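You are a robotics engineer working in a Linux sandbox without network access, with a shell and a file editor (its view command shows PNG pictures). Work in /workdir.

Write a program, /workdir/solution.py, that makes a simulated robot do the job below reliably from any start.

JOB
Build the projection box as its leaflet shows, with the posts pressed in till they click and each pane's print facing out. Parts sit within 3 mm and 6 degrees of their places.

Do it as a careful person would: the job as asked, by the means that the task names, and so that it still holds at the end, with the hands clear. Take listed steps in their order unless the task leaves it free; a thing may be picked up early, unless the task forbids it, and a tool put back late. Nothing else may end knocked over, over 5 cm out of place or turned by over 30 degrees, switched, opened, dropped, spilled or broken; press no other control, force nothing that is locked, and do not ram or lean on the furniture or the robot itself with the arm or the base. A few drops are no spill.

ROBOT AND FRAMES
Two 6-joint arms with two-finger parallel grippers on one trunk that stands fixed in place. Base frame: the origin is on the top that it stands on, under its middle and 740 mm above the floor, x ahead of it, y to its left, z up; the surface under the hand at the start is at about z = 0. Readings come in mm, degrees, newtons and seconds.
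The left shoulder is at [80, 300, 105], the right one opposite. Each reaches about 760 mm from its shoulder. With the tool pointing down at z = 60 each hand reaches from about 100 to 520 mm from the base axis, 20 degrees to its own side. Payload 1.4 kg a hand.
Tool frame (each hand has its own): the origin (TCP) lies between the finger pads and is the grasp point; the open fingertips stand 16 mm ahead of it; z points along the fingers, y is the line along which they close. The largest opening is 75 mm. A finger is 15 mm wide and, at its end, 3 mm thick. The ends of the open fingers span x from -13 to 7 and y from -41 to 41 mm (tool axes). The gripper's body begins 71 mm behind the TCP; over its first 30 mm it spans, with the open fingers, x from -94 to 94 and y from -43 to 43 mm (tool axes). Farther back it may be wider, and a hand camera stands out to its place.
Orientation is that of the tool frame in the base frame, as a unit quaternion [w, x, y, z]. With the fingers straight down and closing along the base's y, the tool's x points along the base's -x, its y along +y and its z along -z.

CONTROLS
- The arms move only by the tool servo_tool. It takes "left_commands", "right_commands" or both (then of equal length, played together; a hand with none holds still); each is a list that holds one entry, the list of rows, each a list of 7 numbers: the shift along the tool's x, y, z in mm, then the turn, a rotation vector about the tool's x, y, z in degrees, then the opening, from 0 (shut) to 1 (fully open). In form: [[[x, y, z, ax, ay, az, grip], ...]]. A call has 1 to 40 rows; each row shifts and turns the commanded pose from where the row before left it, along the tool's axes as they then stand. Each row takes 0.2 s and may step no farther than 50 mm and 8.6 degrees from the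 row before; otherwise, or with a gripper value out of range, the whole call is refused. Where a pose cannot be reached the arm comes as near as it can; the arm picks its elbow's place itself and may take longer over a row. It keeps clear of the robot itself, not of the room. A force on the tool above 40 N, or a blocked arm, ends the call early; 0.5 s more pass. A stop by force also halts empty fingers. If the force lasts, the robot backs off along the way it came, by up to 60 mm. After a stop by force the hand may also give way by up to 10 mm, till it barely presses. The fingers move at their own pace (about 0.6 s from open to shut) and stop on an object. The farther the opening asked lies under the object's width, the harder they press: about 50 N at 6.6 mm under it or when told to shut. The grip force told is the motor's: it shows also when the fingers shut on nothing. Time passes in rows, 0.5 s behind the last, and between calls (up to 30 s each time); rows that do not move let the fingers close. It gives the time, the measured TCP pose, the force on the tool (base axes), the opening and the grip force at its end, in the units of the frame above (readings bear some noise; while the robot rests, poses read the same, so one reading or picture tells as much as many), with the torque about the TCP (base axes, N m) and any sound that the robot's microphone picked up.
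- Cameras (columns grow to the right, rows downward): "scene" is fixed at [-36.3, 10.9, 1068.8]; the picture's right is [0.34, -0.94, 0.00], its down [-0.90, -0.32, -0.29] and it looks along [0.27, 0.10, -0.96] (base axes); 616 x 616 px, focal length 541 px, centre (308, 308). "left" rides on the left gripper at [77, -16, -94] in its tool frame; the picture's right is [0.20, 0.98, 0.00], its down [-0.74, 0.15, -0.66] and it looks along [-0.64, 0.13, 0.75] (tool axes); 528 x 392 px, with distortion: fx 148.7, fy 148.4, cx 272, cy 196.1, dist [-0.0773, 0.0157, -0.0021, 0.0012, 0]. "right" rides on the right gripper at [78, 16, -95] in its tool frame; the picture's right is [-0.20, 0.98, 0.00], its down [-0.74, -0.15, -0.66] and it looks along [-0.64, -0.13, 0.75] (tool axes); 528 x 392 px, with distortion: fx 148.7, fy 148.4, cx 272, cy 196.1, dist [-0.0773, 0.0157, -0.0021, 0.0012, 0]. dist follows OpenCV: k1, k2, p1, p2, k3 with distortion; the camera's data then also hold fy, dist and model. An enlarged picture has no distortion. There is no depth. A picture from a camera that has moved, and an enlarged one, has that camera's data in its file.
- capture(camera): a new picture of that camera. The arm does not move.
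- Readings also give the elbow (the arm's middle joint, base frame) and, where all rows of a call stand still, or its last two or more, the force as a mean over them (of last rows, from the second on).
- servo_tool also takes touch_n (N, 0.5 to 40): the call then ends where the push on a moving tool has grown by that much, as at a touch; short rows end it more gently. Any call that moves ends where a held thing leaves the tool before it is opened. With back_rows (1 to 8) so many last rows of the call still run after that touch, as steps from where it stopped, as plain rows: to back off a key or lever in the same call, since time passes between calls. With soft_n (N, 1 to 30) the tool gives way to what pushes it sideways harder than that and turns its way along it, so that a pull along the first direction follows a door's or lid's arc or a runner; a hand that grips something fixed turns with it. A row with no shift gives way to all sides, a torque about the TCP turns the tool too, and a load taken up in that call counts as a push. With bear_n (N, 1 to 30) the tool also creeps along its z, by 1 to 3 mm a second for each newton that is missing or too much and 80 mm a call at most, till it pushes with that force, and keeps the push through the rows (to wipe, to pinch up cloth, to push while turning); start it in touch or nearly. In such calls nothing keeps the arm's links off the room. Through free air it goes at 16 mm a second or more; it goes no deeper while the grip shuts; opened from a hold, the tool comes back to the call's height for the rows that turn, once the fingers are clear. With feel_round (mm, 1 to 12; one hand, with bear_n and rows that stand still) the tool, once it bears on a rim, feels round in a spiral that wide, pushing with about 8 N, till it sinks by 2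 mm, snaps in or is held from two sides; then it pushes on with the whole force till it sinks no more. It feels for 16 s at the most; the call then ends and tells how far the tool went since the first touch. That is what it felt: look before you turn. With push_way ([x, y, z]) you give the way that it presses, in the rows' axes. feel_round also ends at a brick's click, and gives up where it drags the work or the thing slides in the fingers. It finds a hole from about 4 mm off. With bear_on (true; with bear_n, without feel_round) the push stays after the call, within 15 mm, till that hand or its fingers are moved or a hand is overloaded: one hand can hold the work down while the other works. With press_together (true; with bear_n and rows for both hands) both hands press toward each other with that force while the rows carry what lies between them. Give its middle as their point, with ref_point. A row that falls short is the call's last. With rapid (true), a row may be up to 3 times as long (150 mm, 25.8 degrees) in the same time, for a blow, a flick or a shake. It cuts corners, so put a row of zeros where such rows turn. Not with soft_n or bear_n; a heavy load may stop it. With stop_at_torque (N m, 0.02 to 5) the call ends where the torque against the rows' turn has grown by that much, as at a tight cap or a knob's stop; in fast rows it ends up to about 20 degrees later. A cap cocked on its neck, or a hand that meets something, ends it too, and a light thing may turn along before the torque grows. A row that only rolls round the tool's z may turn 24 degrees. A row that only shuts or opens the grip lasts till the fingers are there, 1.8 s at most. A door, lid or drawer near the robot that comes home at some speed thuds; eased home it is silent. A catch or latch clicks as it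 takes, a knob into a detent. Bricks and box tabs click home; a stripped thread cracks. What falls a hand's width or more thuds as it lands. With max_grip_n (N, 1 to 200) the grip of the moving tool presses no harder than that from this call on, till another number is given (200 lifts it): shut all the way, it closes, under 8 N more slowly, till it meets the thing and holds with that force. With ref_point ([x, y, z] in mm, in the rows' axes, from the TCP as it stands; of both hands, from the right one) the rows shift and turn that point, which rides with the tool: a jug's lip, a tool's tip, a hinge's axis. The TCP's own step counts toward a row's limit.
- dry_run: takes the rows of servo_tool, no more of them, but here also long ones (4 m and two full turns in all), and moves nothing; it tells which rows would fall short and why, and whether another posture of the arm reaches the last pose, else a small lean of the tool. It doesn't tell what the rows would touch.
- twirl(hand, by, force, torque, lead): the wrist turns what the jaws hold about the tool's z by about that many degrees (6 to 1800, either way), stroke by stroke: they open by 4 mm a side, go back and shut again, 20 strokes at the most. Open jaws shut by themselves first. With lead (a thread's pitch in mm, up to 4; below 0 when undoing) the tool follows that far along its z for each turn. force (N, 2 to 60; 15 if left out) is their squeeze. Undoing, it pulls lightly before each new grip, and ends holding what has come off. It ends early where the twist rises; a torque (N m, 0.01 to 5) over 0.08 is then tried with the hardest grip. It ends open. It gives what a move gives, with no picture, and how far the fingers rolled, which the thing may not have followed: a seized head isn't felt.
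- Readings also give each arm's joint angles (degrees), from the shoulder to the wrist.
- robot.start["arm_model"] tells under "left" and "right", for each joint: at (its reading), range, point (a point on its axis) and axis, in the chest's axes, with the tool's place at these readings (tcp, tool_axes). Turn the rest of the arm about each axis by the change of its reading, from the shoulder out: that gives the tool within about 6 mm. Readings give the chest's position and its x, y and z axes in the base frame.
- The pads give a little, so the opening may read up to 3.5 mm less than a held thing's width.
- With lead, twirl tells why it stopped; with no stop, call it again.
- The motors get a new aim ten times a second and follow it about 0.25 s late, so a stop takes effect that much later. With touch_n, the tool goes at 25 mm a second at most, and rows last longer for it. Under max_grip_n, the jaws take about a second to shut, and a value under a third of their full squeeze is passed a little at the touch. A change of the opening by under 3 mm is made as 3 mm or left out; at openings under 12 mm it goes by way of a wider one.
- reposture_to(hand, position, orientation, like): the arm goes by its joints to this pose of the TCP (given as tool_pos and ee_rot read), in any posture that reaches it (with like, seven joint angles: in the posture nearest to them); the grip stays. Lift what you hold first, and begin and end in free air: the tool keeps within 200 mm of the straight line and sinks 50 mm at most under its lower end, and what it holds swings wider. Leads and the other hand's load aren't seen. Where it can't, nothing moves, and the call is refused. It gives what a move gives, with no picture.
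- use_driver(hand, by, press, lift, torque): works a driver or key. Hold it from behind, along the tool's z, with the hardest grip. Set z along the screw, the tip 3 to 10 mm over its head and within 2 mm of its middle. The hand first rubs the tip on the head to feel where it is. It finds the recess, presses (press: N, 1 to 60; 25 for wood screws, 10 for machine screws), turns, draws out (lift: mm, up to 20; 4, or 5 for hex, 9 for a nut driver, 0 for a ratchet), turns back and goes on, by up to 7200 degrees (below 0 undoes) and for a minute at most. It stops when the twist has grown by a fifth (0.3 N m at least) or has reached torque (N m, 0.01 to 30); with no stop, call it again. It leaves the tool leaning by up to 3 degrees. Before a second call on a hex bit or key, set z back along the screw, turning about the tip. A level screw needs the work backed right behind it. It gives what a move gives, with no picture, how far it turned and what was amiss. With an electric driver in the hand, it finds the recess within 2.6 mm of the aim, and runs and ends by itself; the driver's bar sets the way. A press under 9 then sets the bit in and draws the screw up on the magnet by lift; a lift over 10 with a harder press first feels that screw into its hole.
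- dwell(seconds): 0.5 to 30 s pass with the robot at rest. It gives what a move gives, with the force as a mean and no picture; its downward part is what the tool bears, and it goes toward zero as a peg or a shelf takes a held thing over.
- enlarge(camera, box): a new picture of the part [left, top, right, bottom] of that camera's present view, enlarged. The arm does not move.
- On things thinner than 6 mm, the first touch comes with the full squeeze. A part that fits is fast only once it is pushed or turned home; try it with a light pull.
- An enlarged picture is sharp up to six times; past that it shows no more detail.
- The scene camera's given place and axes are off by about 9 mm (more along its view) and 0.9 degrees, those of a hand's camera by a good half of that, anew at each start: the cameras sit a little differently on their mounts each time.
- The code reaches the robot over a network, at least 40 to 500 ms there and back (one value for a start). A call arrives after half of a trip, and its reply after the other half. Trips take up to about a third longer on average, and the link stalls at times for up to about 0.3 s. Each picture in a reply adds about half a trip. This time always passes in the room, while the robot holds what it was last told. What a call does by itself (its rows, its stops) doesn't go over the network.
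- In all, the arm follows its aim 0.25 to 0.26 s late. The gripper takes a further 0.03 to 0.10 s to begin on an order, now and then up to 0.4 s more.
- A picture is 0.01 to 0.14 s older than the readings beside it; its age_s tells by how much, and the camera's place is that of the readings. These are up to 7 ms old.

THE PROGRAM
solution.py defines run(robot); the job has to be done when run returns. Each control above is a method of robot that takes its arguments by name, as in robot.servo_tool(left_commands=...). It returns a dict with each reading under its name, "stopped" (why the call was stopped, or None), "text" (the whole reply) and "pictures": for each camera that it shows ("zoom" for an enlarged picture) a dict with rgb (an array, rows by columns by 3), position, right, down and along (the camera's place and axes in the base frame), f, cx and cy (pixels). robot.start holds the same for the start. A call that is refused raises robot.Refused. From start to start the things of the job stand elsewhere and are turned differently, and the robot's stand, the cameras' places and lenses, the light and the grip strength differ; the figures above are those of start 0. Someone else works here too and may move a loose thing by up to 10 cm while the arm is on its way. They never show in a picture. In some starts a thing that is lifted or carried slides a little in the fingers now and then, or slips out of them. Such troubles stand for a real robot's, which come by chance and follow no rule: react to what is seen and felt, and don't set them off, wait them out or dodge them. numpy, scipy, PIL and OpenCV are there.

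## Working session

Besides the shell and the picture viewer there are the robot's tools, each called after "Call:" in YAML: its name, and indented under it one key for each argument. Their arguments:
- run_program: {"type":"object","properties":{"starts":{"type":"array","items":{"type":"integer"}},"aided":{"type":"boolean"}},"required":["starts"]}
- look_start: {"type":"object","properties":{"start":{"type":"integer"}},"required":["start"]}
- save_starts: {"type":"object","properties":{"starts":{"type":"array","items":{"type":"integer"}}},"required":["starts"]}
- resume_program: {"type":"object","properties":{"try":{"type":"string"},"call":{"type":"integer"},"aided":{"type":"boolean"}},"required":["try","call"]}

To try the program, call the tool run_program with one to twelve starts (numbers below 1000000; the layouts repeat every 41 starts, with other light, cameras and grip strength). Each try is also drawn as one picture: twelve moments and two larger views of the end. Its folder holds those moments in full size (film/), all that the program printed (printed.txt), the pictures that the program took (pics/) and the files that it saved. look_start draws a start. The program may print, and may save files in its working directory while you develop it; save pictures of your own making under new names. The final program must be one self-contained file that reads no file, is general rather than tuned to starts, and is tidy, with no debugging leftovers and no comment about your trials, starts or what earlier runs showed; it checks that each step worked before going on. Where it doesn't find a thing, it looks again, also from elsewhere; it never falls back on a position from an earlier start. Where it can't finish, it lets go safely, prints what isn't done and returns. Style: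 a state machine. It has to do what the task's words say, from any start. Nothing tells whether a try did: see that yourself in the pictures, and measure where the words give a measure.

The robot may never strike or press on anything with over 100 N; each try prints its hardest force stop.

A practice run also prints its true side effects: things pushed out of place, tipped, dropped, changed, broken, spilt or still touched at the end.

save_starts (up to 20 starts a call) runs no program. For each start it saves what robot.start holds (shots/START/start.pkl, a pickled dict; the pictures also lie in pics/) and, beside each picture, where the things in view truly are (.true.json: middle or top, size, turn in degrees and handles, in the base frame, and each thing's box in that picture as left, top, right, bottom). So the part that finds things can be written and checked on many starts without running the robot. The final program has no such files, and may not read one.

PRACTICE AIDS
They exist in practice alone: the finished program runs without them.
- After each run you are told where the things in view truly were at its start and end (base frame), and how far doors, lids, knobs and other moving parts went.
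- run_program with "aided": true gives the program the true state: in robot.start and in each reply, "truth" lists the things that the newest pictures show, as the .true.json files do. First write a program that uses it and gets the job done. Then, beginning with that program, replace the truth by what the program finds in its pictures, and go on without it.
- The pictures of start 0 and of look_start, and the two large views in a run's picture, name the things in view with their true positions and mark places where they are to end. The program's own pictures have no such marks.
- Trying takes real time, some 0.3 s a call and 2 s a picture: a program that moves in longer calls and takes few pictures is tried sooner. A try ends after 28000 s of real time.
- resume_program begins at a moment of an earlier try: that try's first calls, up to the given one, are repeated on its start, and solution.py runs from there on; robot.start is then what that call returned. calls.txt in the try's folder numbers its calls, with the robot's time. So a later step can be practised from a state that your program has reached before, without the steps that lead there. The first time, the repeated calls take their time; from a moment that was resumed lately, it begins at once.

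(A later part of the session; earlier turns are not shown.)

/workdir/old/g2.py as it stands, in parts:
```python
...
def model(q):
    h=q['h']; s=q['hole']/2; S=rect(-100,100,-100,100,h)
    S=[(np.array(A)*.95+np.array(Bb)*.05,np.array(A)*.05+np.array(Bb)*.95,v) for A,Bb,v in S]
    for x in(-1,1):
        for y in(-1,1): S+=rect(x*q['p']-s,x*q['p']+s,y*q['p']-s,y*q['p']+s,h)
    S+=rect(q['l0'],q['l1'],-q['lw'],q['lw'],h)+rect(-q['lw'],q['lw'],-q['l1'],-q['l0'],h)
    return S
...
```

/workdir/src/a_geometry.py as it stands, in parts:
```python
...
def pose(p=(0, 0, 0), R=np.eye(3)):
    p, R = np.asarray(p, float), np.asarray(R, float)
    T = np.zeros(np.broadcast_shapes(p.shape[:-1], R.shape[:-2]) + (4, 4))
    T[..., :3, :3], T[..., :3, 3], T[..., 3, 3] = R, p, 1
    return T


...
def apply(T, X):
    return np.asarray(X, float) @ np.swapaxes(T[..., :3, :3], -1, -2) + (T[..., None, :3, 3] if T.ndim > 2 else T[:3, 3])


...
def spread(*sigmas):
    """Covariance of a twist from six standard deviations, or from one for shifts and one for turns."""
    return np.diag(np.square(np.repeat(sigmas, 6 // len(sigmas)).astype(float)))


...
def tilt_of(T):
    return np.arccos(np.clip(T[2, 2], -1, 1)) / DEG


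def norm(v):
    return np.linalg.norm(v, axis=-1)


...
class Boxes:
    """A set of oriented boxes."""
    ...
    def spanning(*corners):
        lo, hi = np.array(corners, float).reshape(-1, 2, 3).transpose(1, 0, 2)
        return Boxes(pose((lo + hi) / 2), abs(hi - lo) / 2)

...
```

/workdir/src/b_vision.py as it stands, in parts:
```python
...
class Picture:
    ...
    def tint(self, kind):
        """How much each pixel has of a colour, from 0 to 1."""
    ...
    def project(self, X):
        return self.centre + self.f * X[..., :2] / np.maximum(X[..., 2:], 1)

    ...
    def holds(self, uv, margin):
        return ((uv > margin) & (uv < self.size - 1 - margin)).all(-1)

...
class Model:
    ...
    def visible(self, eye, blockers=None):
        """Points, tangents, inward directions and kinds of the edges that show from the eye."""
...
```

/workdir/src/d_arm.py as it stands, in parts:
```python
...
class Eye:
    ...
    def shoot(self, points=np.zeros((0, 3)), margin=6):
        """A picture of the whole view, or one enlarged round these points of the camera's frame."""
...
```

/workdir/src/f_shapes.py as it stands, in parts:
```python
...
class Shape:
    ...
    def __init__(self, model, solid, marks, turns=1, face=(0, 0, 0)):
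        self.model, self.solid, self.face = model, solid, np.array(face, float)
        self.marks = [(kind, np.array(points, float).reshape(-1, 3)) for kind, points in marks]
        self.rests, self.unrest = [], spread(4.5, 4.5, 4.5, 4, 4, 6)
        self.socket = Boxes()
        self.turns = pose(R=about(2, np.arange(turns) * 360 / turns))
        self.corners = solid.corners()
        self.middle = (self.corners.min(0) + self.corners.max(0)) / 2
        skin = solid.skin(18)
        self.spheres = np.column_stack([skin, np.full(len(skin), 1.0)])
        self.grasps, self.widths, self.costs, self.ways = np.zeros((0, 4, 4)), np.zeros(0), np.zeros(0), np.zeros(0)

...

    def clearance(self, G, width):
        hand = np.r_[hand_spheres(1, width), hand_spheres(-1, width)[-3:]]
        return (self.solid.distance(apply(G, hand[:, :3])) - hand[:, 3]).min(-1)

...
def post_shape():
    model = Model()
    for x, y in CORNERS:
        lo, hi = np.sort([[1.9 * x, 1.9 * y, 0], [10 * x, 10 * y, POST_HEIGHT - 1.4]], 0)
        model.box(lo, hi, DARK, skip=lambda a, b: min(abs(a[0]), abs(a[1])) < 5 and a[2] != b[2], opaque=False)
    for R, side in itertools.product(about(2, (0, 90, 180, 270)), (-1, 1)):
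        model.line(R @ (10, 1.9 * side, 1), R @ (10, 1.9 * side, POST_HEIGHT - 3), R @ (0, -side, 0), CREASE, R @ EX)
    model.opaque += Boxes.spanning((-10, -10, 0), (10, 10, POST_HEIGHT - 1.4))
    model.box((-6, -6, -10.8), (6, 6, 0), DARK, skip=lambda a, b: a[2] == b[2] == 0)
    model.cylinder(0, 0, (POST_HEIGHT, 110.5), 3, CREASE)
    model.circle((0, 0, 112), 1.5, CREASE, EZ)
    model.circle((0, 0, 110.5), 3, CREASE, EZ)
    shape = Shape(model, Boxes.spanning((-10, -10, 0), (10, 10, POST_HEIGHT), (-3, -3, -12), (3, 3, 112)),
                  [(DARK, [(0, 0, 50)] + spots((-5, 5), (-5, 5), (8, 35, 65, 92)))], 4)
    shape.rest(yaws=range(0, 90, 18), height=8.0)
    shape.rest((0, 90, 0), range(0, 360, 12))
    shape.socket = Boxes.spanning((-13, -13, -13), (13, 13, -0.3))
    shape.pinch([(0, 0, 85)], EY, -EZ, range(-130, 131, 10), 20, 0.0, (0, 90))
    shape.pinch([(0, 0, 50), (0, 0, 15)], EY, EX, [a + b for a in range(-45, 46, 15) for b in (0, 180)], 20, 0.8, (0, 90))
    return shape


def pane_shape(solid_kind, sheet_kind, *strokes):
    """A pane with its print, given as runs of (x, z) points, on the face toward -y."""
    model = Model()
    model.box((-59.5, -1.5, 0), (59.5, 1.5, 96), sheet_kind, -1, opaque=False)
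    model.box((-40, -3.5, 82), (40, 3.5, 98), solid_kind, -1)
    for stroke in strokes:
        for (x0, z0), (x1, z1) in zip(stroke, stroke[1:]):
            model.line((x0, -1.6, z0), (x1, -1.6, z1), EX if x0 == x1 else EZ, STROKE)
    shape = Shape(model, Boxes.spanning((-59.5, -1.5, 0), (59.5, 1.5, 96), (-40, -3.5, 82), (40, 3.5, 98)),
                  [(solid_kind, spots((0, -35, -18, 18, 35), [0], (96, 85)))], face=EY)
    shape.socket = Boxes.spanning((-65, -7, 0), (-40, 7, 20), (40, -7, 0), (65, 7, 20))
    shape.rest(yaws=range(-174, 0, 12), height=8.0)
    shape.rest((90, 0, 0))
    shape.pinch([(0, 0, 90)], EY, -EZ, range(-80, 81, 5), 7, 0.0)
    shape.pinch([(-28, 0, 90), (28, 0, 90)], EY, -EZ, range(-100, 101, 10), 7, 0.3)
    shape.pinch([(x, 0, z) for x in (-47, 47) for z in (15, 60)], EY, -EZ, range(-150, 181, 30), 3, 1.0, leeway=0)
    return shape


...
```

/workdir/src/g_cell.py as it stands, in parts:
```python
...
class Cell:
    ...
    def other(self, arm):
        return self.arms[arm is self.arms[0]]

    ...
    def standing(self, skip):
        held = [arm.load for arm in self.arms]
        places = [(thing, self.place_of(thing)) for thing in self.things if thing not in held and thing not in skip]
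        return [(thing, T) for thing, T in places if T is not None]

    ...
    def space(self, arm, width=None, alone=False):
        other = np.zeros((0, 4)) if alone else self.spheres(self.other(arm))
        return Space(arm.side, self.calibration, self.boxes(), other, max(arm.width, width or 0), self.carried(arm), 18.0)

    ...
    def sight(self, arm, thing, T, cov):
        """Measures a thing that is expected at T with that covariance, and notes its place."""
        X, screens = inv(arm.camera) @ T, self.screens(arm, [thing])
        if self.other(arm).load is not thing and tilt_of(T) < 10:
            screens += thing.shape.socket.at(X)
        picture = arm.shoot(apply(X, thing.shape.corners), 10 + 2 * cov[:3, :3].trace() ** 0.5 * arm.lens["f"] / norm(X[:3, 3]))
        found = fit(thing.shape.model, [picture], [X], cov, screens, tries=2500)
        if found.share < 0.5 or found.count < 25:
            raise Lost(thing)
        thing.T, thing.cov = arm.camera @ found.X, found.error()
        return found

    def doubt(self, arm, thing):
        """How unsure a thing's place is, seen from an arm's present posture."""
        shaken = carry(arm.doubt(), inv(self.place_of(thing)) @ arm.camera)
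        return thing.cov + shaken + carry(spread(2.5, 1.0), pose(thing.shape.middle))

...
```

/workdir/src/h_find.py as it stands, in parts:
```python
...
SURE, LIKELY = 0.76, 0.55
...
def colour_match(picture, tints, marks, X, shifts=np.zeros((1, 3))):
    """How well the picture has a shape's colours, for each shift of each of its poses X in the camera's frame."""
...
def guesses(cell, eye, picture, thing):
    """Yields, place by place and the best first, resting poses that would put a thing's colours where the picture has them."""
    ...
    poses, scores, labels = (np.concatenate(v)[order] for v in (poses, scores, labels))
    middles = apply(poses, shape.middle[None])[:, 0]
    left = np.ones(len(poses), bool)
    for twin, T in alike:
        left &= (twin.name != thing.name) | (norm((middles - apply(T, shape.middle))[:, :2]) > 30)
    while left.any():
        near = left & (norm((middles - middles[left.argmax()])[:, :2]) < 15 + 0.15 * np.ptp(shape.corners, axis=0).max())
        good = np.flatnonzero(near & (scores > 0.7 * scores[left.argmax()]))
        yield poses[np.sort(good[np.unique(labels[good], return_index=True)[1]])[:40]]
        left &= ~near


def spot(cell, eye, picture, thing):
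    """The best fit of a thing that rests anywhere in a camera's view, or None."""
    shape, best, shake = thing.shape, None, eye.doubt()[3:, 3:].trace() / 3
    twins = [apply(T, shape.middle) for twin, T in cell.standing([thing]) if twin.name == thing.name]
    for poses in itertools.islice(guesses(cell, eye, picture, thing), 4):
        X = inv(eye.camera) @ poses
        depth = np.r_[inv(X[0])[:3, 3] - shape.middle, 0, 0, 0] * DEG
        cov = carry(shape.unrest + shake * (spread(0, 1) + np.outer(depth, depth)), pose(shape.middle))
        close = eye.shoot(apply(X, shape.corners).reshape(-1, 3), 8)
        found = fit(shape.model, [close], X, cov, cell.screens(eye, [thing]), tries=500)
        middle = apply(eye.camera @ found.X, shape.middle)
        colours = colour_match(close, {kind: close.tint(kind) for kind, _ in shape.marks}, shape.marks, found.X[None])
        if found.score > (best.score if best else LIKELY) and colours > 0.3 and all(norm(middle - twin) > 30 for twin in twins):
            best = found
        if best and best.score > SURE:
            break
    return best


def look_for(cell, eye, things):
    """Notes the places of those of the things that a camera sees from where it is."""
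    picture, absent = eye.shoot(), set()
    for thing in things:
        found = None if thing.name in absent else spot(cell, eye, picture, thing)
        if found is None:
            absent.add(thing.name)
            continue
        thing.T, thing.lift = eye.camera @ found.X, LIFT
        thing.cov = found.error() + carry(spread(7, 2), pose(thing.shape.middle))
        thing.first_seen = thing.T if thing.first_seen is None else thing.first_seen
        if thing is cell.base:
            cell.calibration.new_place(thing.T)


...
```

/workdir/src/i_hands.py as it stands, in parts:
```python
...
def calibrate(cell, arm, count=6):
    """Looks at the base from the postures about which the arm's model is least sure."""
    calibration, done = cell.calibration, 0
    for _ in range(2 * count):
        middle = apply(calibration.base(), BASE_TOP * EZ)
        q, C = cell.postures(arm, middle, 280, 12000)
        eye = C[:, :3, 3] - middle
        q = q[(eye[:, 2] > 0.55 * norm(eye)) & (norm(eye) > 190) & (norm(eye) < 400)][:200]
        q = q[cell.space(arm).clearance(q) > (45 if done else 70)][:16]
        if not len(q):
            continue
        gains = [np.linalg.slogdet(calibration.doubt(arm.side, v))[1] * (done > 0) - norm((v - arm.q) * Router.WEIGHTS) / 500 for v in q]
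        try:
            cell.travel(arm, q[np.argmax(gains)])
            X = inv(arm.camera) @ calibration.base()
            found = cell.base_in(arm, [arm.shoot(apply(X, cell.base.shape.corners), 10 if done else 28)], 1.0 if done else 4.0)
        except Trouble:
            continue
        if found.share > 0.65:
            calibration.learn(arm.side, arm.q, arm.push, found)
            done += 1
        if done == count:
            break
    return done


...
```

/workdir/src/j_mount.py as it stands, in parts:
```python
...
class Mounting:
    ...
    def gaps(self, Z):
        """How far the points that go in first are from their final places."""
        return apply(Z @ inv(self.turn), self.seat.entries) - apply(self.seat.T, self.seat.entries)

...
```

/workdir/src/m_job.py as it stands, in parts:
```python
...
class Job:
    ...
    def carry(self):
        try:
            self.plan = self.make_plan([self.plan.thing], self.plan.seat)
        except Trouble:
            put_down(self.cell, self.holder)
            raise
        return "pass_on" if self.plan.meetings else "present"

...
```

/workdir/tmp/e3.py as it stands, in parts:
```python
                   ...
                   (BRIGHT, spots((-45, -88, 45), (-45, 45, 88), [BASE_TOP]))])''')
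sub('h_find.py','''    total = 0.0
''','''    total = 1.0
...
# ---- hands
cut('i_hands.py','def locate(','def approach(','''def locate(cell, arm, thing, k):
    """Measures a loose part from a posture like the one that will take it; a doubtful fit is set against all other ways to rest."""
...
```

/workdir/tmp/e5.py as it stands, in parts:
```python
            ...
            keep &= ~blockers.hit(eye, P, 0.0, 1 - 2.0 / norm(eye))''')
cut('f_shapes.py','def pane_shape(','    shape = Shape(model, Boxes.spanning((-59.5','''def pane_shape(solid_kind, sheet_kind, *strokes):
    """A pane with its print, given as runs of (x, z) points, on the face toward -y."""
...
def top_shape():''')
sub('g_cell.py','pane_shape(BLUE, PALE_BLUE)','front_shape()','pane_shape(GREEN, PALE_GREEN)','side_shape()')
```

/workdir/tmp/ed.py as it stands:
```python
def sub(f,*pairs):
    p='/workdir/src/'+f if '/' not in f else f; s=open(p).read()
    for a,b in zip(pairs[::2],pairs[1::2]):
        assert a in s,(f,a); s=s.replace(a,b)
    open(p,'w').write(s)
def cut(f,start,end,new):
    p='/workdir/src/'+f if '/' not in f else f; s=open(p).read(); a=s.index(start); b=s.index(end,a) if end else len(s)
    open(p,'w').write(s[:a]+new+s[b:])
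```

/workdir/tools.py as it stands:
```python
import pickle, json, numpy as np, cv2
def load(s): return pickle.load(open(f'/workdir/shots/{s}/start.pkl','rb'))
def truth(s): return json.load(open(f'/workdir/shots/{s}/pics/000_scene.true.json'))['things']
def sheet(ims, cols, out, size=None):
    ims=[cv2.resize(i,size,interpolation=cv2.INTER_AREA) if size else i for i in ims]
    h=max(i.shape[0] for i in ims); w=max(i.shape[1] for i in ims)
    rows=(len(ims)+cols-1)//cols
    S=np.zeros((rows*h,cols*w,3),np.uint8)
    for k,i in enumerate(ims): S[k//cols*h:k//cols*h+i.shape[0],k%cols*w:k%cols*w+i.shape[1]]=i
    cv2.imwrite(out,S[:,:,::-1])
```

```bash
cd /workdir && cat src/j_mount.py src/m_job.py
```

```text
# ----------------------------------------------------------------------------- putting a part into its seat

HOVER, PECK = 6.0, 5.0
NUDGE_DOUBT = np.array([0.2, 0.25, 0.3, 0.14, 0.11, 0.13])


class Mounting:
    """One arm brings its part into a seat, guided by its own camera and by the other arm's."""

    def __init__(self, cell, arm, seat, turn):
        self.cell, self.arm, self.seat, self.turn, self.thing = cell, arm, seat, turn, arm.load
        self.helper, self.misses, self.aside = None, 0, np.zeros(3)
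        # How the part sits in the hand, with the errors of the arm's model at this place taken into it.
        self.hold = arm.hold

    def place(self, q=None):
        """The part's pose in the base's frame, now or in other postures."""
        calibration, arm = self.cell.calibration, self.arm
        return inv(calibration.base()) @ calibration.tool(arm.side, arm.q if q is None else q, arm.push) @ self.hold

    def goal(self, height):
        """The tool's pose with the part at this height over its seat."""
        return self.cell.calibration.base() @ raised(self.seat.T, height) @ self.turn @ inv(self.hold)

    def gaps(self, Z):
        """How far the points that go in first are from their final places."""
        return apply(Z @ inv(self.turn), self.seat.entries) - apply(self.seat.T, self.seat.entries)

    @property
    def heights(self):
        return self.gaps(self.place())[:, 2]

    def arrive(self):
        """Brings the part over its seat; tells whether it still sits in the fingers as it did."""
        cell, arm, before = self.cell, self.arm, self.arm.hold
        q = arm.readings(np.array([self.goal(self.seat.depth + RISE + more) for more in (24, 12, 0)]))
        cell.travel(arm, np.r_[q[(room(q) > 3) & (cell.space(arm, alone=True).clearance(q) > 8)], q[-1:]][0])
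        pictures = cell.pictures_of(arm, self.thing, self.place(), self.seat, False)
        base = cell.base_in(arm, pictures, 2.0)
        cell.in_hand(arm, pictures)
        shift = twist(inv(cell.calibration.base()) @ arm.camera @ base.X)
        if norm(shift[:2]) > 12 or abs(shift[5]) > 3:
            cell.calibration.new_place(arm.camera @ base.X)
        cell.calibration.learn(arm.side, arm.q, arm.push, base)
        self.hold = inv(arm.tool) @ cell.calibration.base() @ inv(arm.mount @ base.X) @ arm.hold
        return abs(twist(arm.hold @ inv(before))).max() < 5

    def call_helper(self):
        """The other arm looks on from the side."""
        cell, seat, helper = self.cell, self.seat, self.cell.other(self.arm)
        B = cell.calibration.base()
        entries = apply(B @ raised(seat.T, seat.depth), seat.entries)
        points = np.r_[entries + 3 * EZ, entries + 3 * EZ, apply(B @ raised(seat.T, seat.depth + HOVER), self.thing.shape.corners[::2])]
        own = unit((entries.mean(0) - self.arm.camera[:3, 3]) * (1, 1, 0))
        face = (B @ seat.T)[:3, :3] @ self.thing.shape.face

        def dislike(rays):
            slope = np.arcsin(-rays[:, 2]) / DEG
            return 1.5 * (unit(rays * (1, 1, 0)) @ own) ** 2 + np.maximum(abs(slope - 33) - 10, 0) / 12 \
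                + 6 * np.maximum(0.45 * norm(face) - abs(rays @ face), 0)

        postures = [self.arm.readings(self.goal(h)) for h in (0, seat.depth / 2)]
        postures += [pressing(self.arm.side, postures[0], self.tip(), force) for force in seat.forces[1::2]]
        swept = np.concatenate([cell.spheres(self.arm, q) for q in postures])
        cell.travel(helper, cell.viewpoint(helper, points, 200, dislike, [self.thing], np.nan_to_num(swept)), other_stays=True)
        self.helper = helper

    def measure(self, Z, cov):
        """The part's pose in the base's frame as the cameras see it; it is expected at Z."""
        results = []
        for eye in filter(None, (self.arm, self.helper)):
            try:
                results.append(self.cell.over_base(eye, self.thing, Z, cov, self.seat))
            except Lost:
                continue
        results = [r for r in results if r is not None]
        if not results:
            raise Lost(self.thing)
        return fuse(*results[0], *results[1])[0] if len(results) == 2 else results[0][0]

    def gauge(self, looseness=1.0):
        cov = carry(IN_HAND * looseness ** 2 + spread(1.2, 0.3), inv(self.hold))
        self.hold = inv(self.arm.tool) @ self.cell.calibration.base() @ self.measure(self.place(), cov)

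    def hover(self):
        self.arm.glide(self.goal(self.seat.depth + HOVER + 4), 3)
        self.arm.anchor()

    def landing(self, q):
        """Where the entry points would come down if the shoulder alone turned, how the part would be turned, and its height now."""
        Z = self.place(np.stack([q, q + np.eye(6)[1]], -2))
        gaps = self.gaps(Z)
        fall = gaps[..., 1, :, :] - gaps[..., 0, :, :]
        height = gaps[..., 0, :, 2].mean(-1) - self.seat.depth
        way = (height + 0.6) / -fall[..., 2].mean(-1)
        down = gaps[..., 0, :, :] + way[..., None, None] * fall - self.aside
        turns = rotvec((Z @ inv(self.seat.T @ self.turn)).reshape(-1, 4, 4)[:, :3, :3]).reshape(Z.shape[:-2] + (3,))
        return down[..., :2], turns[..., 0, :] + way[..., None] * (turns[..., 1, :] - turns[..., 0, :]), height

    def errors(self, q):
        down, turn, height = self.landing(q)
        return np.column_stack([down.reshape(len(q), -1) / len(self.seat.entries) ** 0.5, 0.25 * turn, 0.15 * (height - HOVER)])

    def lined_up(self, tolerance):
        down, turn, height = self.landing(self.arm.q)
        return norm(down).max() < tolerance and norm(turn) < 2 + tolerance and 2 < height < HOVER + 4

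    def align(self, tolerance):
        """Nudges the joints that serve best until the part would come down within the tolerance."""
        arm = self.arm
        for n in range(14):
            if self.lined_up(tolerance + 0.04 * max(n - 5, 0)):
                return True
            errors = self.errors(arm.q + np.r_[np.zeros((1, 6)), 0.1 * np.eye(6)])
            E, options = (errors[1:] - errors[0]).T / 0.1, []
            for used in itertools.product((0, 1), repeat=6):
                A = E * used
                change = -np.linalg.solve(A.T @ A + 0.08 * np.eye(6), A.T @ errors[0])
                doubt = NUDGE_DOUBT * used + 0.15 * abs(change)
                options.append((norm(errors[0] + E @ change) ** 2 + 0.5 * ((E * doubt) ** 2).sum() + 0.08 * change @ change, change))
            change = min(options[1:], key=lambda option: option[0])[1]
            arm.nudge(np.where(abs(change) > 0.01, change / max(abs(change).max() / 1.5, 1), 0))
        return False

    def tip(self):
        return apply(self.hold @ inv(self.turn), self.seat.entries.mean(0))

    def entered(self):
        return self.heights.mean() < self.seat.depth - 2.8

    def swoop(self, height):
        """Takes the part to a height by the shoulder alone."""
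        self.arm.lean((self.heights.mean() - height) / sinking(self.arm.side, self.arm.q, self.tip())[1])

    def peck(self):
        """Comes down on the seat; tells whether the part has found its way in."""
        self.swoop(self.seat.depth - PECK)
        return self.entered()

    def coax(self):
        self.arm.press(self.tip(), 3.0)
        return self.entered()

    def back_off(self):
        """Lifts the part off after a miss. Once misses repeat, the aim wanders round the measured place."""
        self.arm.relax()
        if self.entered():
            self.hover()
        else:
            self.swoop(self.seat.depth + HOVER)
            self.arm.anchor()
        self.misses += 1
        self.aside = (self.misses > 1) * about(2, 137 * self.misses) @ EX

    def lower(self):
        self.arm.clicked = False
        self.arm.glide(self.goal(0.0), 4, relax=False)

    def press(self):
        """Pushes the part home; tells whether it got there."""
        for force in self.seat.forces:
            self.arm.press(self.tip(), force)
            if self.arm.clicked or (not self.seat.clicks and self.heights.mean() < 1.0):
                break
        self.arm.relax()
        return self.arm.clicked if self.seat.clicks else self.heights.mean() < 4.5

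    def inspect(self):
        """Measures the part that has been let go; tells whether it sits in its seat."""
        goal = self.seat.T @ self.turn
        self.thing.cov = carry(spread(1.5, 1.5, 3, 2, 2, 2), pose(self.seat.entries.mean(0)))
        Z = self.measure(goal, self.thing.cov)
        self.thing.T, self.thing.lift = self.cell.calibration.base() @ Z, self.seat.depth + RISE
        error = twist(inv(goal @ pose(self.thing.shape.middle)) @ Z @ pose(self.thing.shape.middle))
        return norm(error[:3]) < 2.4 and norm(error[3:5 + (len(self.thing.shape.turns) < 12)]) < 4.5


# ----------------------------------------------------------------------------- the job

def leaflet_steps():
    """The seats in the leaflet's order; those of one step may be filled in any order."""
    ends = [(-59, 0, 0), (59, 0, 0)]
    return [[Seat("block", flat(0, 0, BASE_TOP, 0), 12, [(20, -12, 0), (20, 12, 0)])],
            [Seat("boss", flat(-16, 0, BASE_TOP + 22, 0), 18, [(0, 0, -18)])],
            [Seat("post", flat(POST_PLACE * x, POST_PLACE * y, BASE_TOP, 0), 12, [(0, 0, -12)], (10, 17, 24, 31), True) for x, y in CORNERS],
            [Seat("blue pane", flat(0, -POST_PLACE, BASE_TOP, 0), POST_HEIGHT, ends),
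             Seat("green pane", flat(POST_PLACE, 0, BASE_TOP, 90), POST_HEIGHT, ends)],
            [Seat("top", flat(0, 0, BASE_TOP + POST_HEIGHT, 0), 12, [(POST_PLACE * x, POST_PLACE * y, 0) for x, y in CORNERS])]]


class Job:
    """The state machine. Each state is a method that returns the next state's name."""

    SETBACKS, VISITS = 10, 150

    def __init__(self, robot):
        self.cell, self.steps = Cell(robot), leaflet_steps()
        self.plan = self.mounting = self.trouble = self.attempt = None
        self.calibrated, self.setbacks, self.visits = False, 0, 0

    def step(self, state):
        """Runs a state. Trouble leads to recovery, and too much of it with one part to giving up."""
        self.visits += 1
        try:
            following = getattr(self, state)()
        except Exception as trouble:
            print("Setback in the state '%s': %s" % (state, trouble))
            self.trouble, following = trouble, "recover"
            self.setbacks += 1
        if state in ("give_up", "finish"):
            return {"give_up": "finish", "finish": None}[state]
        return following if self.setbacks <= self.SETBACKS and self.visits <= self.VISITS else "give_up"

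    @property
    def holder(self):
        return next((arm for arm in self.cell.arms if arm.load), None)

    def open_seats(self):
        return [[seat for seat in step if seat.thing is None] for step in self.steps]

    def make_plan(self, things, seat):
        for daring in (0.0, 1.0):
            plan = None
            for thing in things:
                plan = Planner(self.cell, thing, daring).plan(seat, plan.cost if plan else np.inf) or plan
            if plan:
                return plan
        raise Trouble("no way to bring the " + seat.name + " to its place")

    # ------------------------------------------------------------------------- getting to know the place

    def start(self):
        for arm in self.cell.arms:
            arm.glide(moved(arm.tool, (0, 0, 80), (0, -30, 0)), 20)
            arm.swing(PARK[arm.side])
        look_for(self.cell, self.cell.scene, self.cell.missing())
        return "search"

    def search(self):
        cell = self.cell
        wanted = [thing for thing in cell.missing() if self.calibrated or thing is cell.base]
        search_for(cell, wanted)
        for thing in wanted:
            if thing.T is None and thing is not cell.leaflet:
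                raise Trouble("the " + thing.name + " cannot be found")
        return "calibrate" if not self.calibrated else "carry" if self.holder else "choose"

    def calibrate(self):
        cell = self.cell
        for arm in cell.arms:
            sightings = calibrate(cell, arm)
            cell.park(arm)
            if sightings < 4:
                raise Lost(cell.base)
        if not tie_scene(cell):
            cell.lose(cell.base)
            cell.calibration.forget()
            raise Lost(cell.base)
        self.calibrated = True
        return "search"

    # ------------------------------------------------------------------------- bringing a part

    def choose(self):
        cell, seats = self.cell, next(filter(None, self.open_seats()), None)
        if seats is None:
            return "finish"
        seat = max(seats, key=lambda s: apply(cell.calibration.base(), s.T[:3, 3])[0])
        self.plan = self.make_plan([thing for thing in cell.things if thing.name == seat.name and thing.seat is None], seat)
        return "locate"

    def locate(self):
        cell, thing, (arm, k) = self.cell, self.plan.thing, self.plan.holds[0]
        cell.park(cell.other(arm))
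        self.attempt = thing, arm, k
        locate(cell, arm, thing, k)
        self.plan = self.make_plan([thing], self.plan.seat)
        return "pick"

    def pick(self):
        cell, thing, (arm, k) = self.cell, self.plan.thing, self.plan.holds[0]
        cell.park(cell.other(arm))
        self.attempt = thing, arm, k
        if abs(approach(cell, arm, thing, k)).max() > 14:
            self.plan = self.make_plan([thing], self.plan.seat)
            return "pick"
        grip(arm, thing, k)
        arm.glide(raised(arm.tool, thing.lift), 5)
        cell.in_hand(arm)
        return "carry"

    def carry(self):
        try:
            self.plan = self.make_plan([self.plan.thing], self.plan.seat)
        except Trouble:
            put_down(self.cell, self.holder)
            raise
        return "pass_on" if self.plan.meetings else "present"

    def pass_on(self):
        self.attempt = self.plan.thing, *self.plan.holds[1]
        hand_over(self.cell, self.holder, self.plan.holds[1][1], self.plan.meetings[0])
        return "carry"

    # ------------------------------------------------------------------------- mounting it

    def present(self):
        self.attempt = self.plan.thing, *self.plan.holds[0]
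        self.mounting = Mounting(self.cell, self.holder, self.plan.seat, self.plan.turn)
        if not self.mounting.arrive():
            return "carry"
        self.mounting.call_helper()
        self.mounting.hover()
        return "align"

    def align(self):
        mounting = self.mounting
        for n in range(6):
            mounting.gauge(2.0 if mounting.misses and not n else 1.0)
            confirmed = mounting.lined_up(1.5) and (n > 0 or mounting.misses > 0)
            if not mounting.align(0.5 if confirmed else 0.8):
                mounting.hover()
            elif confirmed:
                return "insert"
        raise Trouble("the " + mounting.thing.name + " cannot be lined up")

    def insert(self):
        if not (self.mounting.peck() or self.mounting.coax()):
            return "back_off"
        self.mounting.lower()
        return "press"

    def press(self):
        return "release" if self.mounting.press() else "back_off"

    def back_off(self):
        self.mounting.back_off()
        if self.mounting.misses > 4:
            raise Trouble("the " + self.mounting.thing.name + " does not go in")
        return "align"

    def release(self):
        mounting = self.mounting
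        let_go(mounting.arm)
        if not (mounting.seat.clicks or mounting.inspect() or mounting.inspect()):
            raise Trouble("the " + mounting.thing.name + " does not sit in its place")
        mounting.thing.seat, mounting.seat.thing = mounting.seat.T @ mounting.turn, mounting.thing
        self.attempt, self.setbacks, self.visits = None, 0, 0
        return "choose"

    # ------------------------------------------------------------------------- trouble and the end

    def check_hands(self):
        """Finds out what the hands still hold, and takes them out of tight places."""
        cell = self.cell
        reply = cell.robot.dwell(seconds=1.5)
        for arm in cell.arms:
            arm.read(reply)
            if arm.load and arm.width < SHUT:
                cell.lose(arm.load)
            elif not arm.load and SHUT < arm.width and arm.opening < arm.width:
                arm.fingers(min(arm.width + RELEASE, OPENING))
        for arm in sorted(cell.arms, key=lambda a: a.load is not None):
            withdraw(cell, arm)

    def recover(self):
        cell, trouble = self.cell, self.trouble
        if self.attempt:
            self.attempt[0].shun(*self.attempt[1:])
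            self.attempt = None
        self.check_hands()
        if self.holder:
            cell.in_hand(self.holder)
        if isinstance(trouble, Lost) and not any(arm.load is trouble.thing for arm in cell.arms):
            cell.lose(trouble.thing)
        return "search"

    def give_up(self):
        self.check_hands()
        if self.holder:
            put_down(self.cell, self.holder)

    def finish(self):
        undone = [seat.name for step in self.open_seats() for seat in step]
        print("Not mounted: " + ", ".join(undone) + "." if undone else "The projection box is built.")
        for arm in self.cell.arms:
            self.cell.park(arm)


def run(robot):
    job, state = Job(robot), "start"
    while state:
        state = job.step(state)
```

```bash
cd /workdir && cat devrun.py; cat tmp/lg.sh; cat tmp/ed.py; cat tmp/res.sh; cat tmp/ck.py; cat tmp/refit.py
```

```text
import dev, inspect, traceback, io, re
from dev import *
sys.path.insert(0,'/workdir/tmp')
CFG=json.load(open('/workdir/tmp/cfg.json'))
HERE=os.path.basename(os.getcwd())
NAMES={'base':'projection base','block':'orange step block','boss':'orange round boss','post':'grooved post','blue pane':'blue pane','green pane':'green pane','top':'yellow pane','leaflet':'projection box leaflet'}
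LOGF=open('log.txt','w')
class Proxy:
    def __init__(s,robot,n): s.robot,s.n,s.start,s.Refused,s.last,s.truth=robot,n,robot.start,robot.Refused,robot.start,robot.start.get('truth',[])
    def __getattr__(s,name):
        f=getattr(s.robot,name)
        def call(**k):
            s.n+=1; r=f(**k); s.last=r if 't' in r else s.last
            if r.get('pictures') and r.get('truth'): s.truth=r['truth']
            extra=[l for l in r['text'].split('\n') if not re.match(r'(t:|left_|right_|chest|truth|\w+ joints allow)',l)]
            if name=='servo_tool' and extra: log('   text',extra)
            return r
        return call
R=None
def log(*a):
    print('%3d %6.1f'%(R.n,R.last.get('t',0)),*a,file=LOGF,flush=True)
_fit=dev.fit; NF=[0]
def fit_logged(model,pictures,priors,cov,blockers=None,**k):
    t0=time.time(); f=_fit(model,pictures,priors,cov,blockers,**k); fr=inspect.stack()[1]; loc=fr.frame.f_locals
    if CFG.get('quiet') and fr.function in CFG['quiet']: return f
    NF[0]+=1; who=getattr(loc.get('arm') or loc.get('eye'),'name','?')[0]; what=getattr(loc.get('thing'),'name','') if fr.function!='base_in' else ''
    log('  fit%03d'%NF[0],fr.function,who,what,'share %.2f n %d'%(f.share,f.count),'moved',twist(inv(priors[0])@f.X).round(1),'d %d'%norm(f.X[:3,3]),'%.1fs'%(time.time()-t0))
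    os.makedirs('fits',exist_ok=True)
    cv2.imwrite('fits/%03d.jpg'%NF[0],np.hstack([cv2.resize(overlay(p,[(model,f.X)],1.5,blockers),(792,588)) for p in pictures])[:,:,::-1])
    pickle.dump((model,[(p.f,p.centre,p.rgb) for p in pictures],priors,cov,blockers,k,f.X),open('fits/%03d.pkl'%NF[0],'wb')) if CFG.get('dump') else None
    return f
dev.fit=fit_logged
def wrap_after(cls,name,say):
    old=getattr(cls,name)
    def new(self,*a,**k):
        r=old(self,*a,**k); log('  '+name,*say(self,r,*a)); return r
    setattr(cls,name,new)
def mstate(m): return ('gaps',m.gaps(m.place()).mean(0).round(1),'rot',rotvec(m.place()[:3,:3]@(m.seat.T@m.turn)[:3,:3].T).round(1),'F',m.arm.force.round(0),'w',m.arm.width)
for n in ('arrive','gauge','hover','align','peck','coax','back_off','lower','press','inspect'):
    if hasattr(Mounting,n): wrap_after(Mounting,n,lambda m,r,*a:(r if r is not None else '',)+mstate(m))
wrap_after(Mounting,'align',lambda m,r,*a:('   landing',m.landing(m.arm.q)[0].round(1).tolist()))
def zs(Z,seat): return (Z[:3,3]-seat.T[:3,3]).round(1), rotvec(Z[:3,:3]@seat.T[:3,:3].T).round(1)
wrap_after(Cell,'over_base',lambda c,r,arm,thing,Z,cov,seat,*a:(arm.name,)+((*zs(r[0],seat),'sig',np.sqrt(np.diag(r[1])).round(1)) if r else ('None',)))
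wrap_after(Arm,'fingers',lambda a,r,o:(a.name,o,a.width,a.force.round(0)))
wrap_after(Arm,'press',lambda a,r,p,f:(a.name,f,apply(a.tool,p).round(1),a.force.round(0),a.clicked))
wrap_after(Planner,'plan',lambda P,p,*a:(P.thing.name,p and ([(x.name[0],int(k),int(np.arccos(-P.shape.grasps[k][2,2].clip(-1,1))/DEG)) for x,k in p.holds],round(float(p.cost),1))))
def alltruth(s):
    th=truth(s)
    for f in glob.glob(f'/workdir/shots/{s}/pics/*.true.json')+glob.glob(f'/workdir/shots/{s+41}/pics/*.true.json'): th+=[t for t in json.load(open(f))['things'] if not any(t['name']==u['name'] and norm(np.subtract(t['centre'],u['centre']))<10 for u in th)]
    return th
def from_truth(cell,th):
    th=list(th)
    for t in cell.things:
        c=[u for u in th if u['name']==NAMES[t.name]]
        if not c: continue
        u=c[0]; th.remove(u); T=flat(*u['centre'],u['yaw'])
        if t.name=='boss' and u['tilt']>45: T=T@pose(R=about(1,u['tilt']))
        t.T=T@pose(-t.shape.middle); t.cov=carry(spread(4,4,3,*[1+u['tilt']*.7]*2,2),pose(t.shape.middle))
        if t.name=='leaflet': t.T=flat(u['centre'][0]-90,u['centre'][1],0,u['yaw']+90)
        t.first_seen=t.T
    cell.base.T[2,3]=0; cell.calibration.new_place(cell.base.T)
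def versus(t,T,th):
    c=[u for u in th if u['name']==NAMES[t.name]]
    if not c: return '??'
    m=apply(T,t.shape.middle); u=min(c,key=lambda u:norm(m-u['centre'])); per={'post':90,'boss':1}.get(t.name,360)
    dy=wrap(yaw_of(T)-u['yaw']-(90 if t.name=='leaflet' else 0),per); dt=tilt_of(T)-u['tilt']; d=m-u['centre']
    return '(%d %d %d, %d %d)'%(*d,dy,dt)+('BAD' if norm(d[:2])>45 or abs(dy)>12 or abs(dt)>20 else '')
_spot=dev.spot
def spot_logged(cell,eye,picture,thing):
    f=_spot(cell,eye,picture,thing)
    log(' spot',eye.name,thing.name,f and '%.2f %s'%(f.score,versus(thing,eye.camera@f.X,TH[0]))); return f
dev.spot=spot_logged; TH=[[]]
_nudge=Arm.nudge
def nudge_logged(a,c):
    q=a.q; _nudge(a,c); log('    nudge',c.round(2),(a.q-q).round(2))
Arm.nudge=nudge_logged
def dev_print(*a): log('PRINT',*a); print(R.n,*a)
dev.print=dev_print
class Pk(pickle.Pickler):
    def persistent_id(s,o): return 'robot' if isinstance(o,Proxy) else None
class Upk(pickle.Unpickler):
    def persistent_load(s,i): return R
def run(robot):
    global R
    res=CFG.get('resume'); R=Proxy(robot,int(res.split('/')[-1].split('_')[0]) if res else 0)
    start=int(HERE.split('start')[1]); TH[0]=alltruth(start%41)
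    if res:
        job,state=Upk(open('/workdir/runs/'+res,'rb')).load()
        for a in job.cell.arms:
            if 'left_tool_pos' in robot.start: a.read(robot.start)
        exec(CFG.get('patch',''),globals(),dict(job=job,cell=job.cell)); state=CFG.get('state',state)
    else:
        job,state=Job(R),'start'
        if CFG.get('truth'): from_truth(job.cell,alltruth(start%41))
    if not res and 'patch' in CFG: exec(CFG['patch'],globals(),dict(job=job,cell=job.cell)); state=CFG.get('state',state)
    os.makedirs('ck',exist_ok=True); counts={}; t0=time.time()
    while state:
        counts[state]=counts.get(state,0)+1
        tr,job.trouble=job.trouble,None; Pk(open('ck/%d_%s.pkl'%(R.n,state),'wb')).dump((job,state)); job.trouble=tr
        log('STATE',state,'(real %d s)'%(time.time()-t0))
        if CFG.get('stop',{}).get(state)==counts[state]: break
        before=job.trouble
        try:
            state=job.step(state)
            if job.trouble is not before: log('TROUBLE',' < '.join('%s:%d'%(x.name,x.lineno) for x in traceback.extract_tb(job.trouble.__traceback__)[::-1]),type(job.trouble).__name__); job.trouble=job.trouble.with_traceback(None)
            if job.setbacks>=CFG.get('setbacks',99): break
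        except Exception: log(traceback.format_exc()); print(traceback.format_exc()[-300:]); break
#!/bin/bash
# lg.sh run_start from to [pattern-to-drop] [width]
r=${1%_*}; s=${1#*_}; d=/workdir/runs/$(printf %03d $r)_start$s
awk -v a=${2:-0} -v b=${3:-9999} '{if ($1 ~ /^[0-9]+$/) n=$1; if (n>=a && n<=b) print}' $d/log.txt | grep -Ev "${4:-base_in|fit... over_base|STATE|None$}" | sed -E 's/^ *([0-9]+) +[0-9.]+/\1/; s/  */ /g; s/\[ /[/g; s/ [0-9.]+s$//' | cut -c1-${5:-130}
def sub(f,*pairs):
    p='/workdir/src/'+f if '/' not in f else f; s=open(p).read()
    for a,b in zip(pairs[::2],pairs[1::2]):
        assert a in s,(f,a); s=s.replace(a,b)
    open(p,'w').write(s)
def cut(f,start,end,new):
    p='/workdir/src/'+f if '/' not in f else f; s=open(p).read(); a=s.index(start); b=s.index(end,a) if end else len(s)
    open(p,'w').write(s[:a]+new+s[b:])
#!/bin/bash
# res.sh run ckpt [extra json]
d=$(basename $(ls -d /workdir/runs/$(printf %03d $1)_*)); echo "{\"resume\":\"$d/ck/$2.pkl\",\"dump\":1${3:+,$3}}" > /workdir/tmp/cfg.json; cat /workdir/tmp/cfg.json
import sys; sys.path[:0]=['/workdir','/workdir/tmp']
from dev import *
class Upk(pickle.Unpickler):
    def persistent_load(s,i): return None
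def ck(run,name):
    return Upk(open('/workdir/runs/%03d_start%s/ck/%s.pkl'%(int(run.split('_')[0]),run.split('_')[1],name),'rb')).load()[0]
import sys; sys.path[:0]=['/workdir','/workdir/tmp']
from dev import *
def dump(run,k):
    model,ps,priors,cov,bl,kw,X=pickle.load(open('/workdir/runs/%03d_start%s/fits/%03d.pkl'%(int(run.split('_')[0]),run.split('_')[1],k),'rb')); P=[]
    for f,c,rgb in ps:
        p=Picture(dict(f=f[0],fy=f[1],cx=c[0]+.5,cy=c[1]+.5,rgb=rgb)); P.append(p)
    return model,P,priors,cov,bl,kw,X
```

```bash
cd /workdir && cat tmp/findtest.py; cat tmp/fd.py; cat dev.py | head -60; cat tmp/plantest.py
```

```text
import sys; sys.path[:0]=['/workdir','/workdir/tmp']
import dev
from dev import *
from plantest import alltruth, NAMES
NAMES['leaflet']='projection box leaflet'
class Fake:
    def __init__(s,k): s.start=load(k)
    def capture(s,camera): return s.start
    def enlarge(s,camera,box):
        p=dict(s.start['pictures'][camera]); l,t,r,b=box; k=min(616/(r-l),2.5); n=int(k*(r-l)),int(k*(b-t)); k=n[0]/(r-l)
        p.update(rgb=cv2.resize(p['rgb'][t:b,l:r],n,interpolation=cv2.INTER_CUBIC),f=p['f']*k,cx=(p['cx']-l)*k,cy=(p['cy']-t)*k)
        return dict(pictures=dict(zoom=p))
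def report(cell,th):
    line=''
    for t in cell.things:
        c=[u for u in th if u['name']==NAMES[t.name]]
        if t.T is None: line+=' %s:--'%t.name[:3]; continue
        if not c: line+=' %s:??'%t.name[:3]; continue
        m=apply(t.T,t.shape.middle); u=min(c,key=lambda u:norm(m-u['centre'])); per={'post':90,'boss':1}.get(t.name,360)
        dy=wrap(yaw_of(t.T)-u['yaw']-(90 if t.name=='leaflet' else 0),per); dt=tilt_of(t.T)-u['tilt']; d=norm((m-u['centre'])[:2])
        bad=d>40 or abs(dy)>12 or abs(dt)>20
        line+=' %s:%s'%(t.name[:3],'%.2f'%t.share+('!(%d,%d,%d)'%(d,dy,dt) if bad else ''))
    return line
_spot=dev.spot
def spot2(cell,eye,picture,thing):
    f=_spot(cell,eye,picture,thing); thing.share=f and f.score; return f
dev.spot=spot2
if __name__=='__main__':
  for s in map(int,sys.argv[1:]):
    cell=Cell(Fake(s)); t0=time.time(); look_for(cell,cell.scene,cell.missing()); print('%2d'%s,report(cell,alltruth(s)),'%ds'%(time.time()-t0),flush=True)
from findtest import *
ims=[]; _fit=dev.fit
def f2(model,pictures,priors,cov,blockers=None,**k):
    t0=time.time(); f=_fit(model,pictures,priors,cov,blockers,**k); print(len(priors),'share %.2f n %d doubt %.1f score %.2f'%(f.share,f.count,f.doubt,f.score),'%.1fs'%(time.time()-t0))
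    ims.append(cv2.resize(overlay(pictures[0],[(model,f.X)],2,blockers),(400,400))); return f
dev.fit=f2
cell=Cell(Fake(int(sys.argv[1]))); look_for(cell,cell.scene,[t for t in cell.things if t.name[:3] in sys.argv[2:]])
sheet(ims,4,'/workdir/tmp/v.png')
import glob, pickle, json, time, sys, os
for _f in sorted(glob.glob('/workdir/src/*.py')): exec(compile(open(_f).read(),_f,'exec'))
from tools import sheet, load, truth
np.set_printoptions(precision=2,suppress=True,linewidth=170)
def campose(p):
    u,_,v=np.linalg.svd(np.array([p['right'],p['down'],p['along']],float).T); return pose(p['position'],u@v)
def overlay(pic,items,scale=2,blockers=None):
    im=cv2.resize(pic.rgb,None,fx=scale,fy=scale,interpolation=cv2.INTER_CUBIC)
    for model,X in items:
        e=Edges(model.visible(inv(X)[:3,3],blockers and blockers.at(inv(X))),pic,X,4.0)
        if not len(e.P): continue
        pl,st=e.peaks(2.5); ok=((abs(pl)<1.3)&(st>.3)).any(1)
        for u,o in zip(e.uv,ok):
            cv2.circle(im,tuple(int(v*16) for v in (u+.5)*scale-.5),int(9*scale),(0,255,0) if o else (255,0,255),-1,cv2.LINE_AA,4)
    return im
import sys; sys.path.insert(0,'/workdir')
from dev import *
def note(*a): pass
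class Fake:
    def __init__(s,k): s.start=load(k)
def alltruth(s):
    th=truth(s)
    for f in glob.glob(f'/workdir/shots/{s}/pics/*.true.json')+glob.glob(f'/workdir/shots/{s+41}/pics/*.true.json'): th+=[t for t in json.load(open(f))['things'] if not any(t['name']==u['name'] and norm(np.subtract(t['centre'],u['centre']))<10 for u in th)]
    return th
NAMES={'base':'projection base','block':'orange step block','boss':'orange round boss','post':'grooved post','blue pane':'blue pane','green pane':'green pane','top':'yellow pane'}
def from_truth(cell,th):
    th=list(th)
    for t in cell.things:
        c=[u for u in th if u['name']==NAMES[t.name]]
        if not c: continue
        u=c[0]; th.remove(u); T=flat(*u['centre'],u['yaw'])
        if t.name=='boss' and u['tilt']>45: T=T@pose(R=about(1,u['tilt']))
        t.T=T@pose(-t.shape.middle); t.cov=carry(spread(4,4,3,*[1+u['tilt']*.7]*2,2),pose(t.shape.middle))
    cell.calibration.new_place(cell.base.T)
    lf=([u for u in th if 'leaflet' in u['name']]+[dict(centre=[600,0,0],yaw=-90)])[0]; Lf=flat(lf['centre'][0]-96.5,lf['centre'][1],0,lf['yaw']+90)
    rb=min(t['centre'][1] for t in th if t['name']=='parts board')
    cell.room=Boxes([Lf@pose((64,0,146),about(1,31.5))],[(4,215,155)])+Boxes.spanning((Lf[0,3]+185,-900,0),(1000,900,900),(-500,-1200,0),(1000,min(rb-270,-400),900))
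def seats():
    return [Seat('block',flat(0,0,18,0),12,[(20,-12,0),(20,12,0)]),Seat('boss',flat(-16,0,40,0),18,[(0,0,-18)])]+[Seat('post',flat(65*x,65*y,18,0),12,[(0,0,-12)],(8,16,24,32),True) for x,y in CORNERS]+[Seat('blue pane',flat(0,-65,18,0),100,[(-59,0,0),(59,0,0)]),Seat('green pane',flat(65,0,18,90),100,[(-59,0,0),(59,0,0)]),Seat('top',flat(0,0,118,0),12,[(65*x,65*y,0) for x,y in CORNERS])]
if __name__=='__main__':
  for s in map(int,sys.argv[1:]):
    cell=Cell(Fake(s)); from_truth(cell,alltruth(s)); line='%2d'%s
    for seat in seats():
        t0=time.time(); best=None
        for t in cell.things:
            if t.name==seat.name and t.seat is None and t.T is not None:
                best=Planner(cell,t).plan(seat,best.cost if best else np.inf) or best
        if best is None: line+=' %s:NONE'%seat.name[:2]; t=[t for t in cell.things if t.name==seat.name and t.seat is None][0]; t.seat=seat.T; continue
        line+=' %s:%s%.1f'%(seat.name[:2],''.join(a.name[0].upper() for a,k in best.holds),best.cost)+('(%ds)'%(time.time()-t0) if time.time()-t0>3 else '')
        best.thing.seat=seat.T
    print(line,flush=True)
```

```bash
cd /workdir && cat > tmp/e1.py <<'EOF'
from ed import *
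sub('f_shapes.py',
"        self.socket = Boxes()\n","        self.socket, self.tumble = Boxes(), 0.04\n",
"    def clearance(self, G, width):",'''    def rack(self, T, C):
        """What hides the part at T from a camera at C while it stands in its rack, in the camera's frame."""
        return self.socket.at(inv(C) @ T) if tilt_of(T) < 10 else Boxes()

    def clearance(self, G, width):''',
"    shape.socket = Boxes.spanning((-65, -7, 0), (-40, 7, 20), (40, -7, 0), (65, 7, 20))\n",
"    shape.socket, shape.tumble = Boxes.spanning((-65, -7, 0), (-40, 7, 20), (40, -7, 0), (65, 7, 20)), 0.22\n")
sub('g_cell.py',
'''        if self.other(arm).load is not thing and tilt_of(T) < 10:
            screens += thing.shape.socket.at(X)
''','''        if self.other(arm).load is not thing:
            screens += thing.shape.rack(T, arm.camera)
''')
sub('h_find.py',
"        yield poses[np.sort(good[np.unique(labels[good], return_index=True)[1]])[:40]]\n",
"        yield scores[good[0]], poses[np.sort(good[np.unique(labels[good], return_index=True)[1]])[:40]]\n")
cut('h_find.py','def spot(','def look_for','''def in_view(shape, picture, X, screens):
    """The share of a shape's edges toward the camera that are neither hidden nor outside the picture."""
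    eye = inv(X)[:3, 3]
    shown = picture.holds(picture.project(apply(X, shape.model.visible(eye, screens.at(inv(X)))[0])), 3)
    return shown.sum() / max(len(shape.model.visible(eye)[0]), 1)


def spot(cell, eye, picture, thing):
    """The best fit of a thing that rests anywhere in a camera's view, or None. A mere likeness is kept as a hint."""
    shape, C, best, shake = thing.shape, eye.camera, None, eye.doubt()[3:, 3:].trace() / 3
    twins = [apply(T, shape.middle) for twin, T in cell.standing([thing]) if twin.name == thing.name]
    screens = cell.screens(eye, [thing])
    for likeness, poses in itertools.islice(guesses(cell, eye, picture, thing), 4):
        X = inv(C) @ poses
        if thing.last_seen is None and likeness > 0.6:
            thing.last_seen = poses[0]
        if in_view(shape, picture, X[0], screens) < 0.35:
            continue
        depth = np.r_[inv(X[0])[:3, 3] - shape.middle, 0, 0, 0] * DEG
        cov = carry(shape.unrest + shake * (spread(0, 1) + np.outer(depth, depth)), pose(shape.middle))
        close = eye.shoot(apply(X, shape.corners).reshape(-1, 3), 8)
        found = fit(shape.model, [close], X, cov, screens + shape.rack(poses[0], C), tries=500)
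        if found.score > LIKELY - 0.1:
            found = max(found, fit(shape.model, [close], [found.X], cov, screens + shape.rack(C @ found.X, C)), key=lambda f: f.score)
        found.score *= min(in_view(shape, close, found.X, screens) / 0.65, 1)
        found.score -= shape.tumble * (tilt_of(C @ found.X) > 30)
        middle = apply(C @ found.X, shape.middle)
        colours = colour_match(close, {kind: close.tint(kind) for kind, _ in shape.marks}, shape.marks, found.X[None])
        if found.score > (best.score if best else LIKELY) and colours > 0.3 and all(norm(middle - twin) > 30 for twin in twins):
            best = found
        if best and best.score > SURE:
            break
    return best


''')
sub('i_hands.py',
"        q = q[cell.space(arm).clearance(q) > (45 if done else 70)][:16]\n",
"        gaps = cell.space(arm).clearance(q)\n        q = q[gaps > max(min(45 if done else 70, gaps.max(initial=0) - 8), 28)][:16]\n")
EOF
cd tmp && python e1.py && cd .. && sed -n '/^def look_for/,/^def tie_scene/p' src/h_find.py | head -5; timeout 550 python tmp/findtest.py 1 4 7 12 18 33
```

```text
def look_for(cell, eye, things):
    """Notes the places of those of the things that a camera sees from where it is."""
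    picture, absent = eye.shoot(), set()
    for thing in things:
        found = None if thing.name in absent else spot(cell, eye, picture, thing)
 1  lea:-- bas:-- blo:0.93 bos:0.96 top:0.87 blu:-- gre:-- pos:0.80 pos:0.63!(24,38,3) pos:0.68!(83,13,92) pos:0.57!(159,11,92) 42s
 4  lea:1.00 bas:0.97 blo:-- bos:0.74 top:0.89 blu:0.57 gre:0.65 pos:0.81 pos:0.75 pos:0.69!(2,-44,5) pos:-- 66s
 7  lea:1.00 bas:1.00 blo:0.98 bos:0.84 top:0.75 blu:0.67 gre:0.63 pos:0.79 pos:0.77 pos:0.75 pos:-- 54s
12  lea:1.00 bas:0.99 blo:0.94 bos:0.79 top:-- blu:-- gre:0.59 pos:0.80 pos:0.80 pos:0.77 pos:-- 39s
18  lea:0.98 bas:0.98 blo:0.97 bos:-- top:-- blu:0.57 gre:0.60 pos:0.80 pos:0.84 pos:0.79 pos:0.74 31s
33  lea:?? bas:0.87 blo:0.92 bos:-- top:-- blu:-- gre:-- pos:-- pos:-- pos:-- pos:-- 21s
```

```bash
cd /workdir && cat > tmp/e1.py <<'EOF'
from ed import *
sub('f_shapes.py',"    shape.socket = Boxes.spanning((-13, -13, -13), (13, 13, -0.3))\n","    shape.socket, shape.tumble = Boxes.spanning((-13, -13, -13), (13, 13, -0.3)), 0.15\n")
EOF
cd tmp && python e1.py && cd .. && echo '{"dump":1,"setbacks":4}' > tmp/cfg.json; cat solution.py; df -h /workdir | tail -1; du -sh runs
```

```text
import sys; sys.path.insert(0,'/workdir')
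from devrun import run
/dev/vda        252G  3.8G   78G   5% /
2.1G	runs
```

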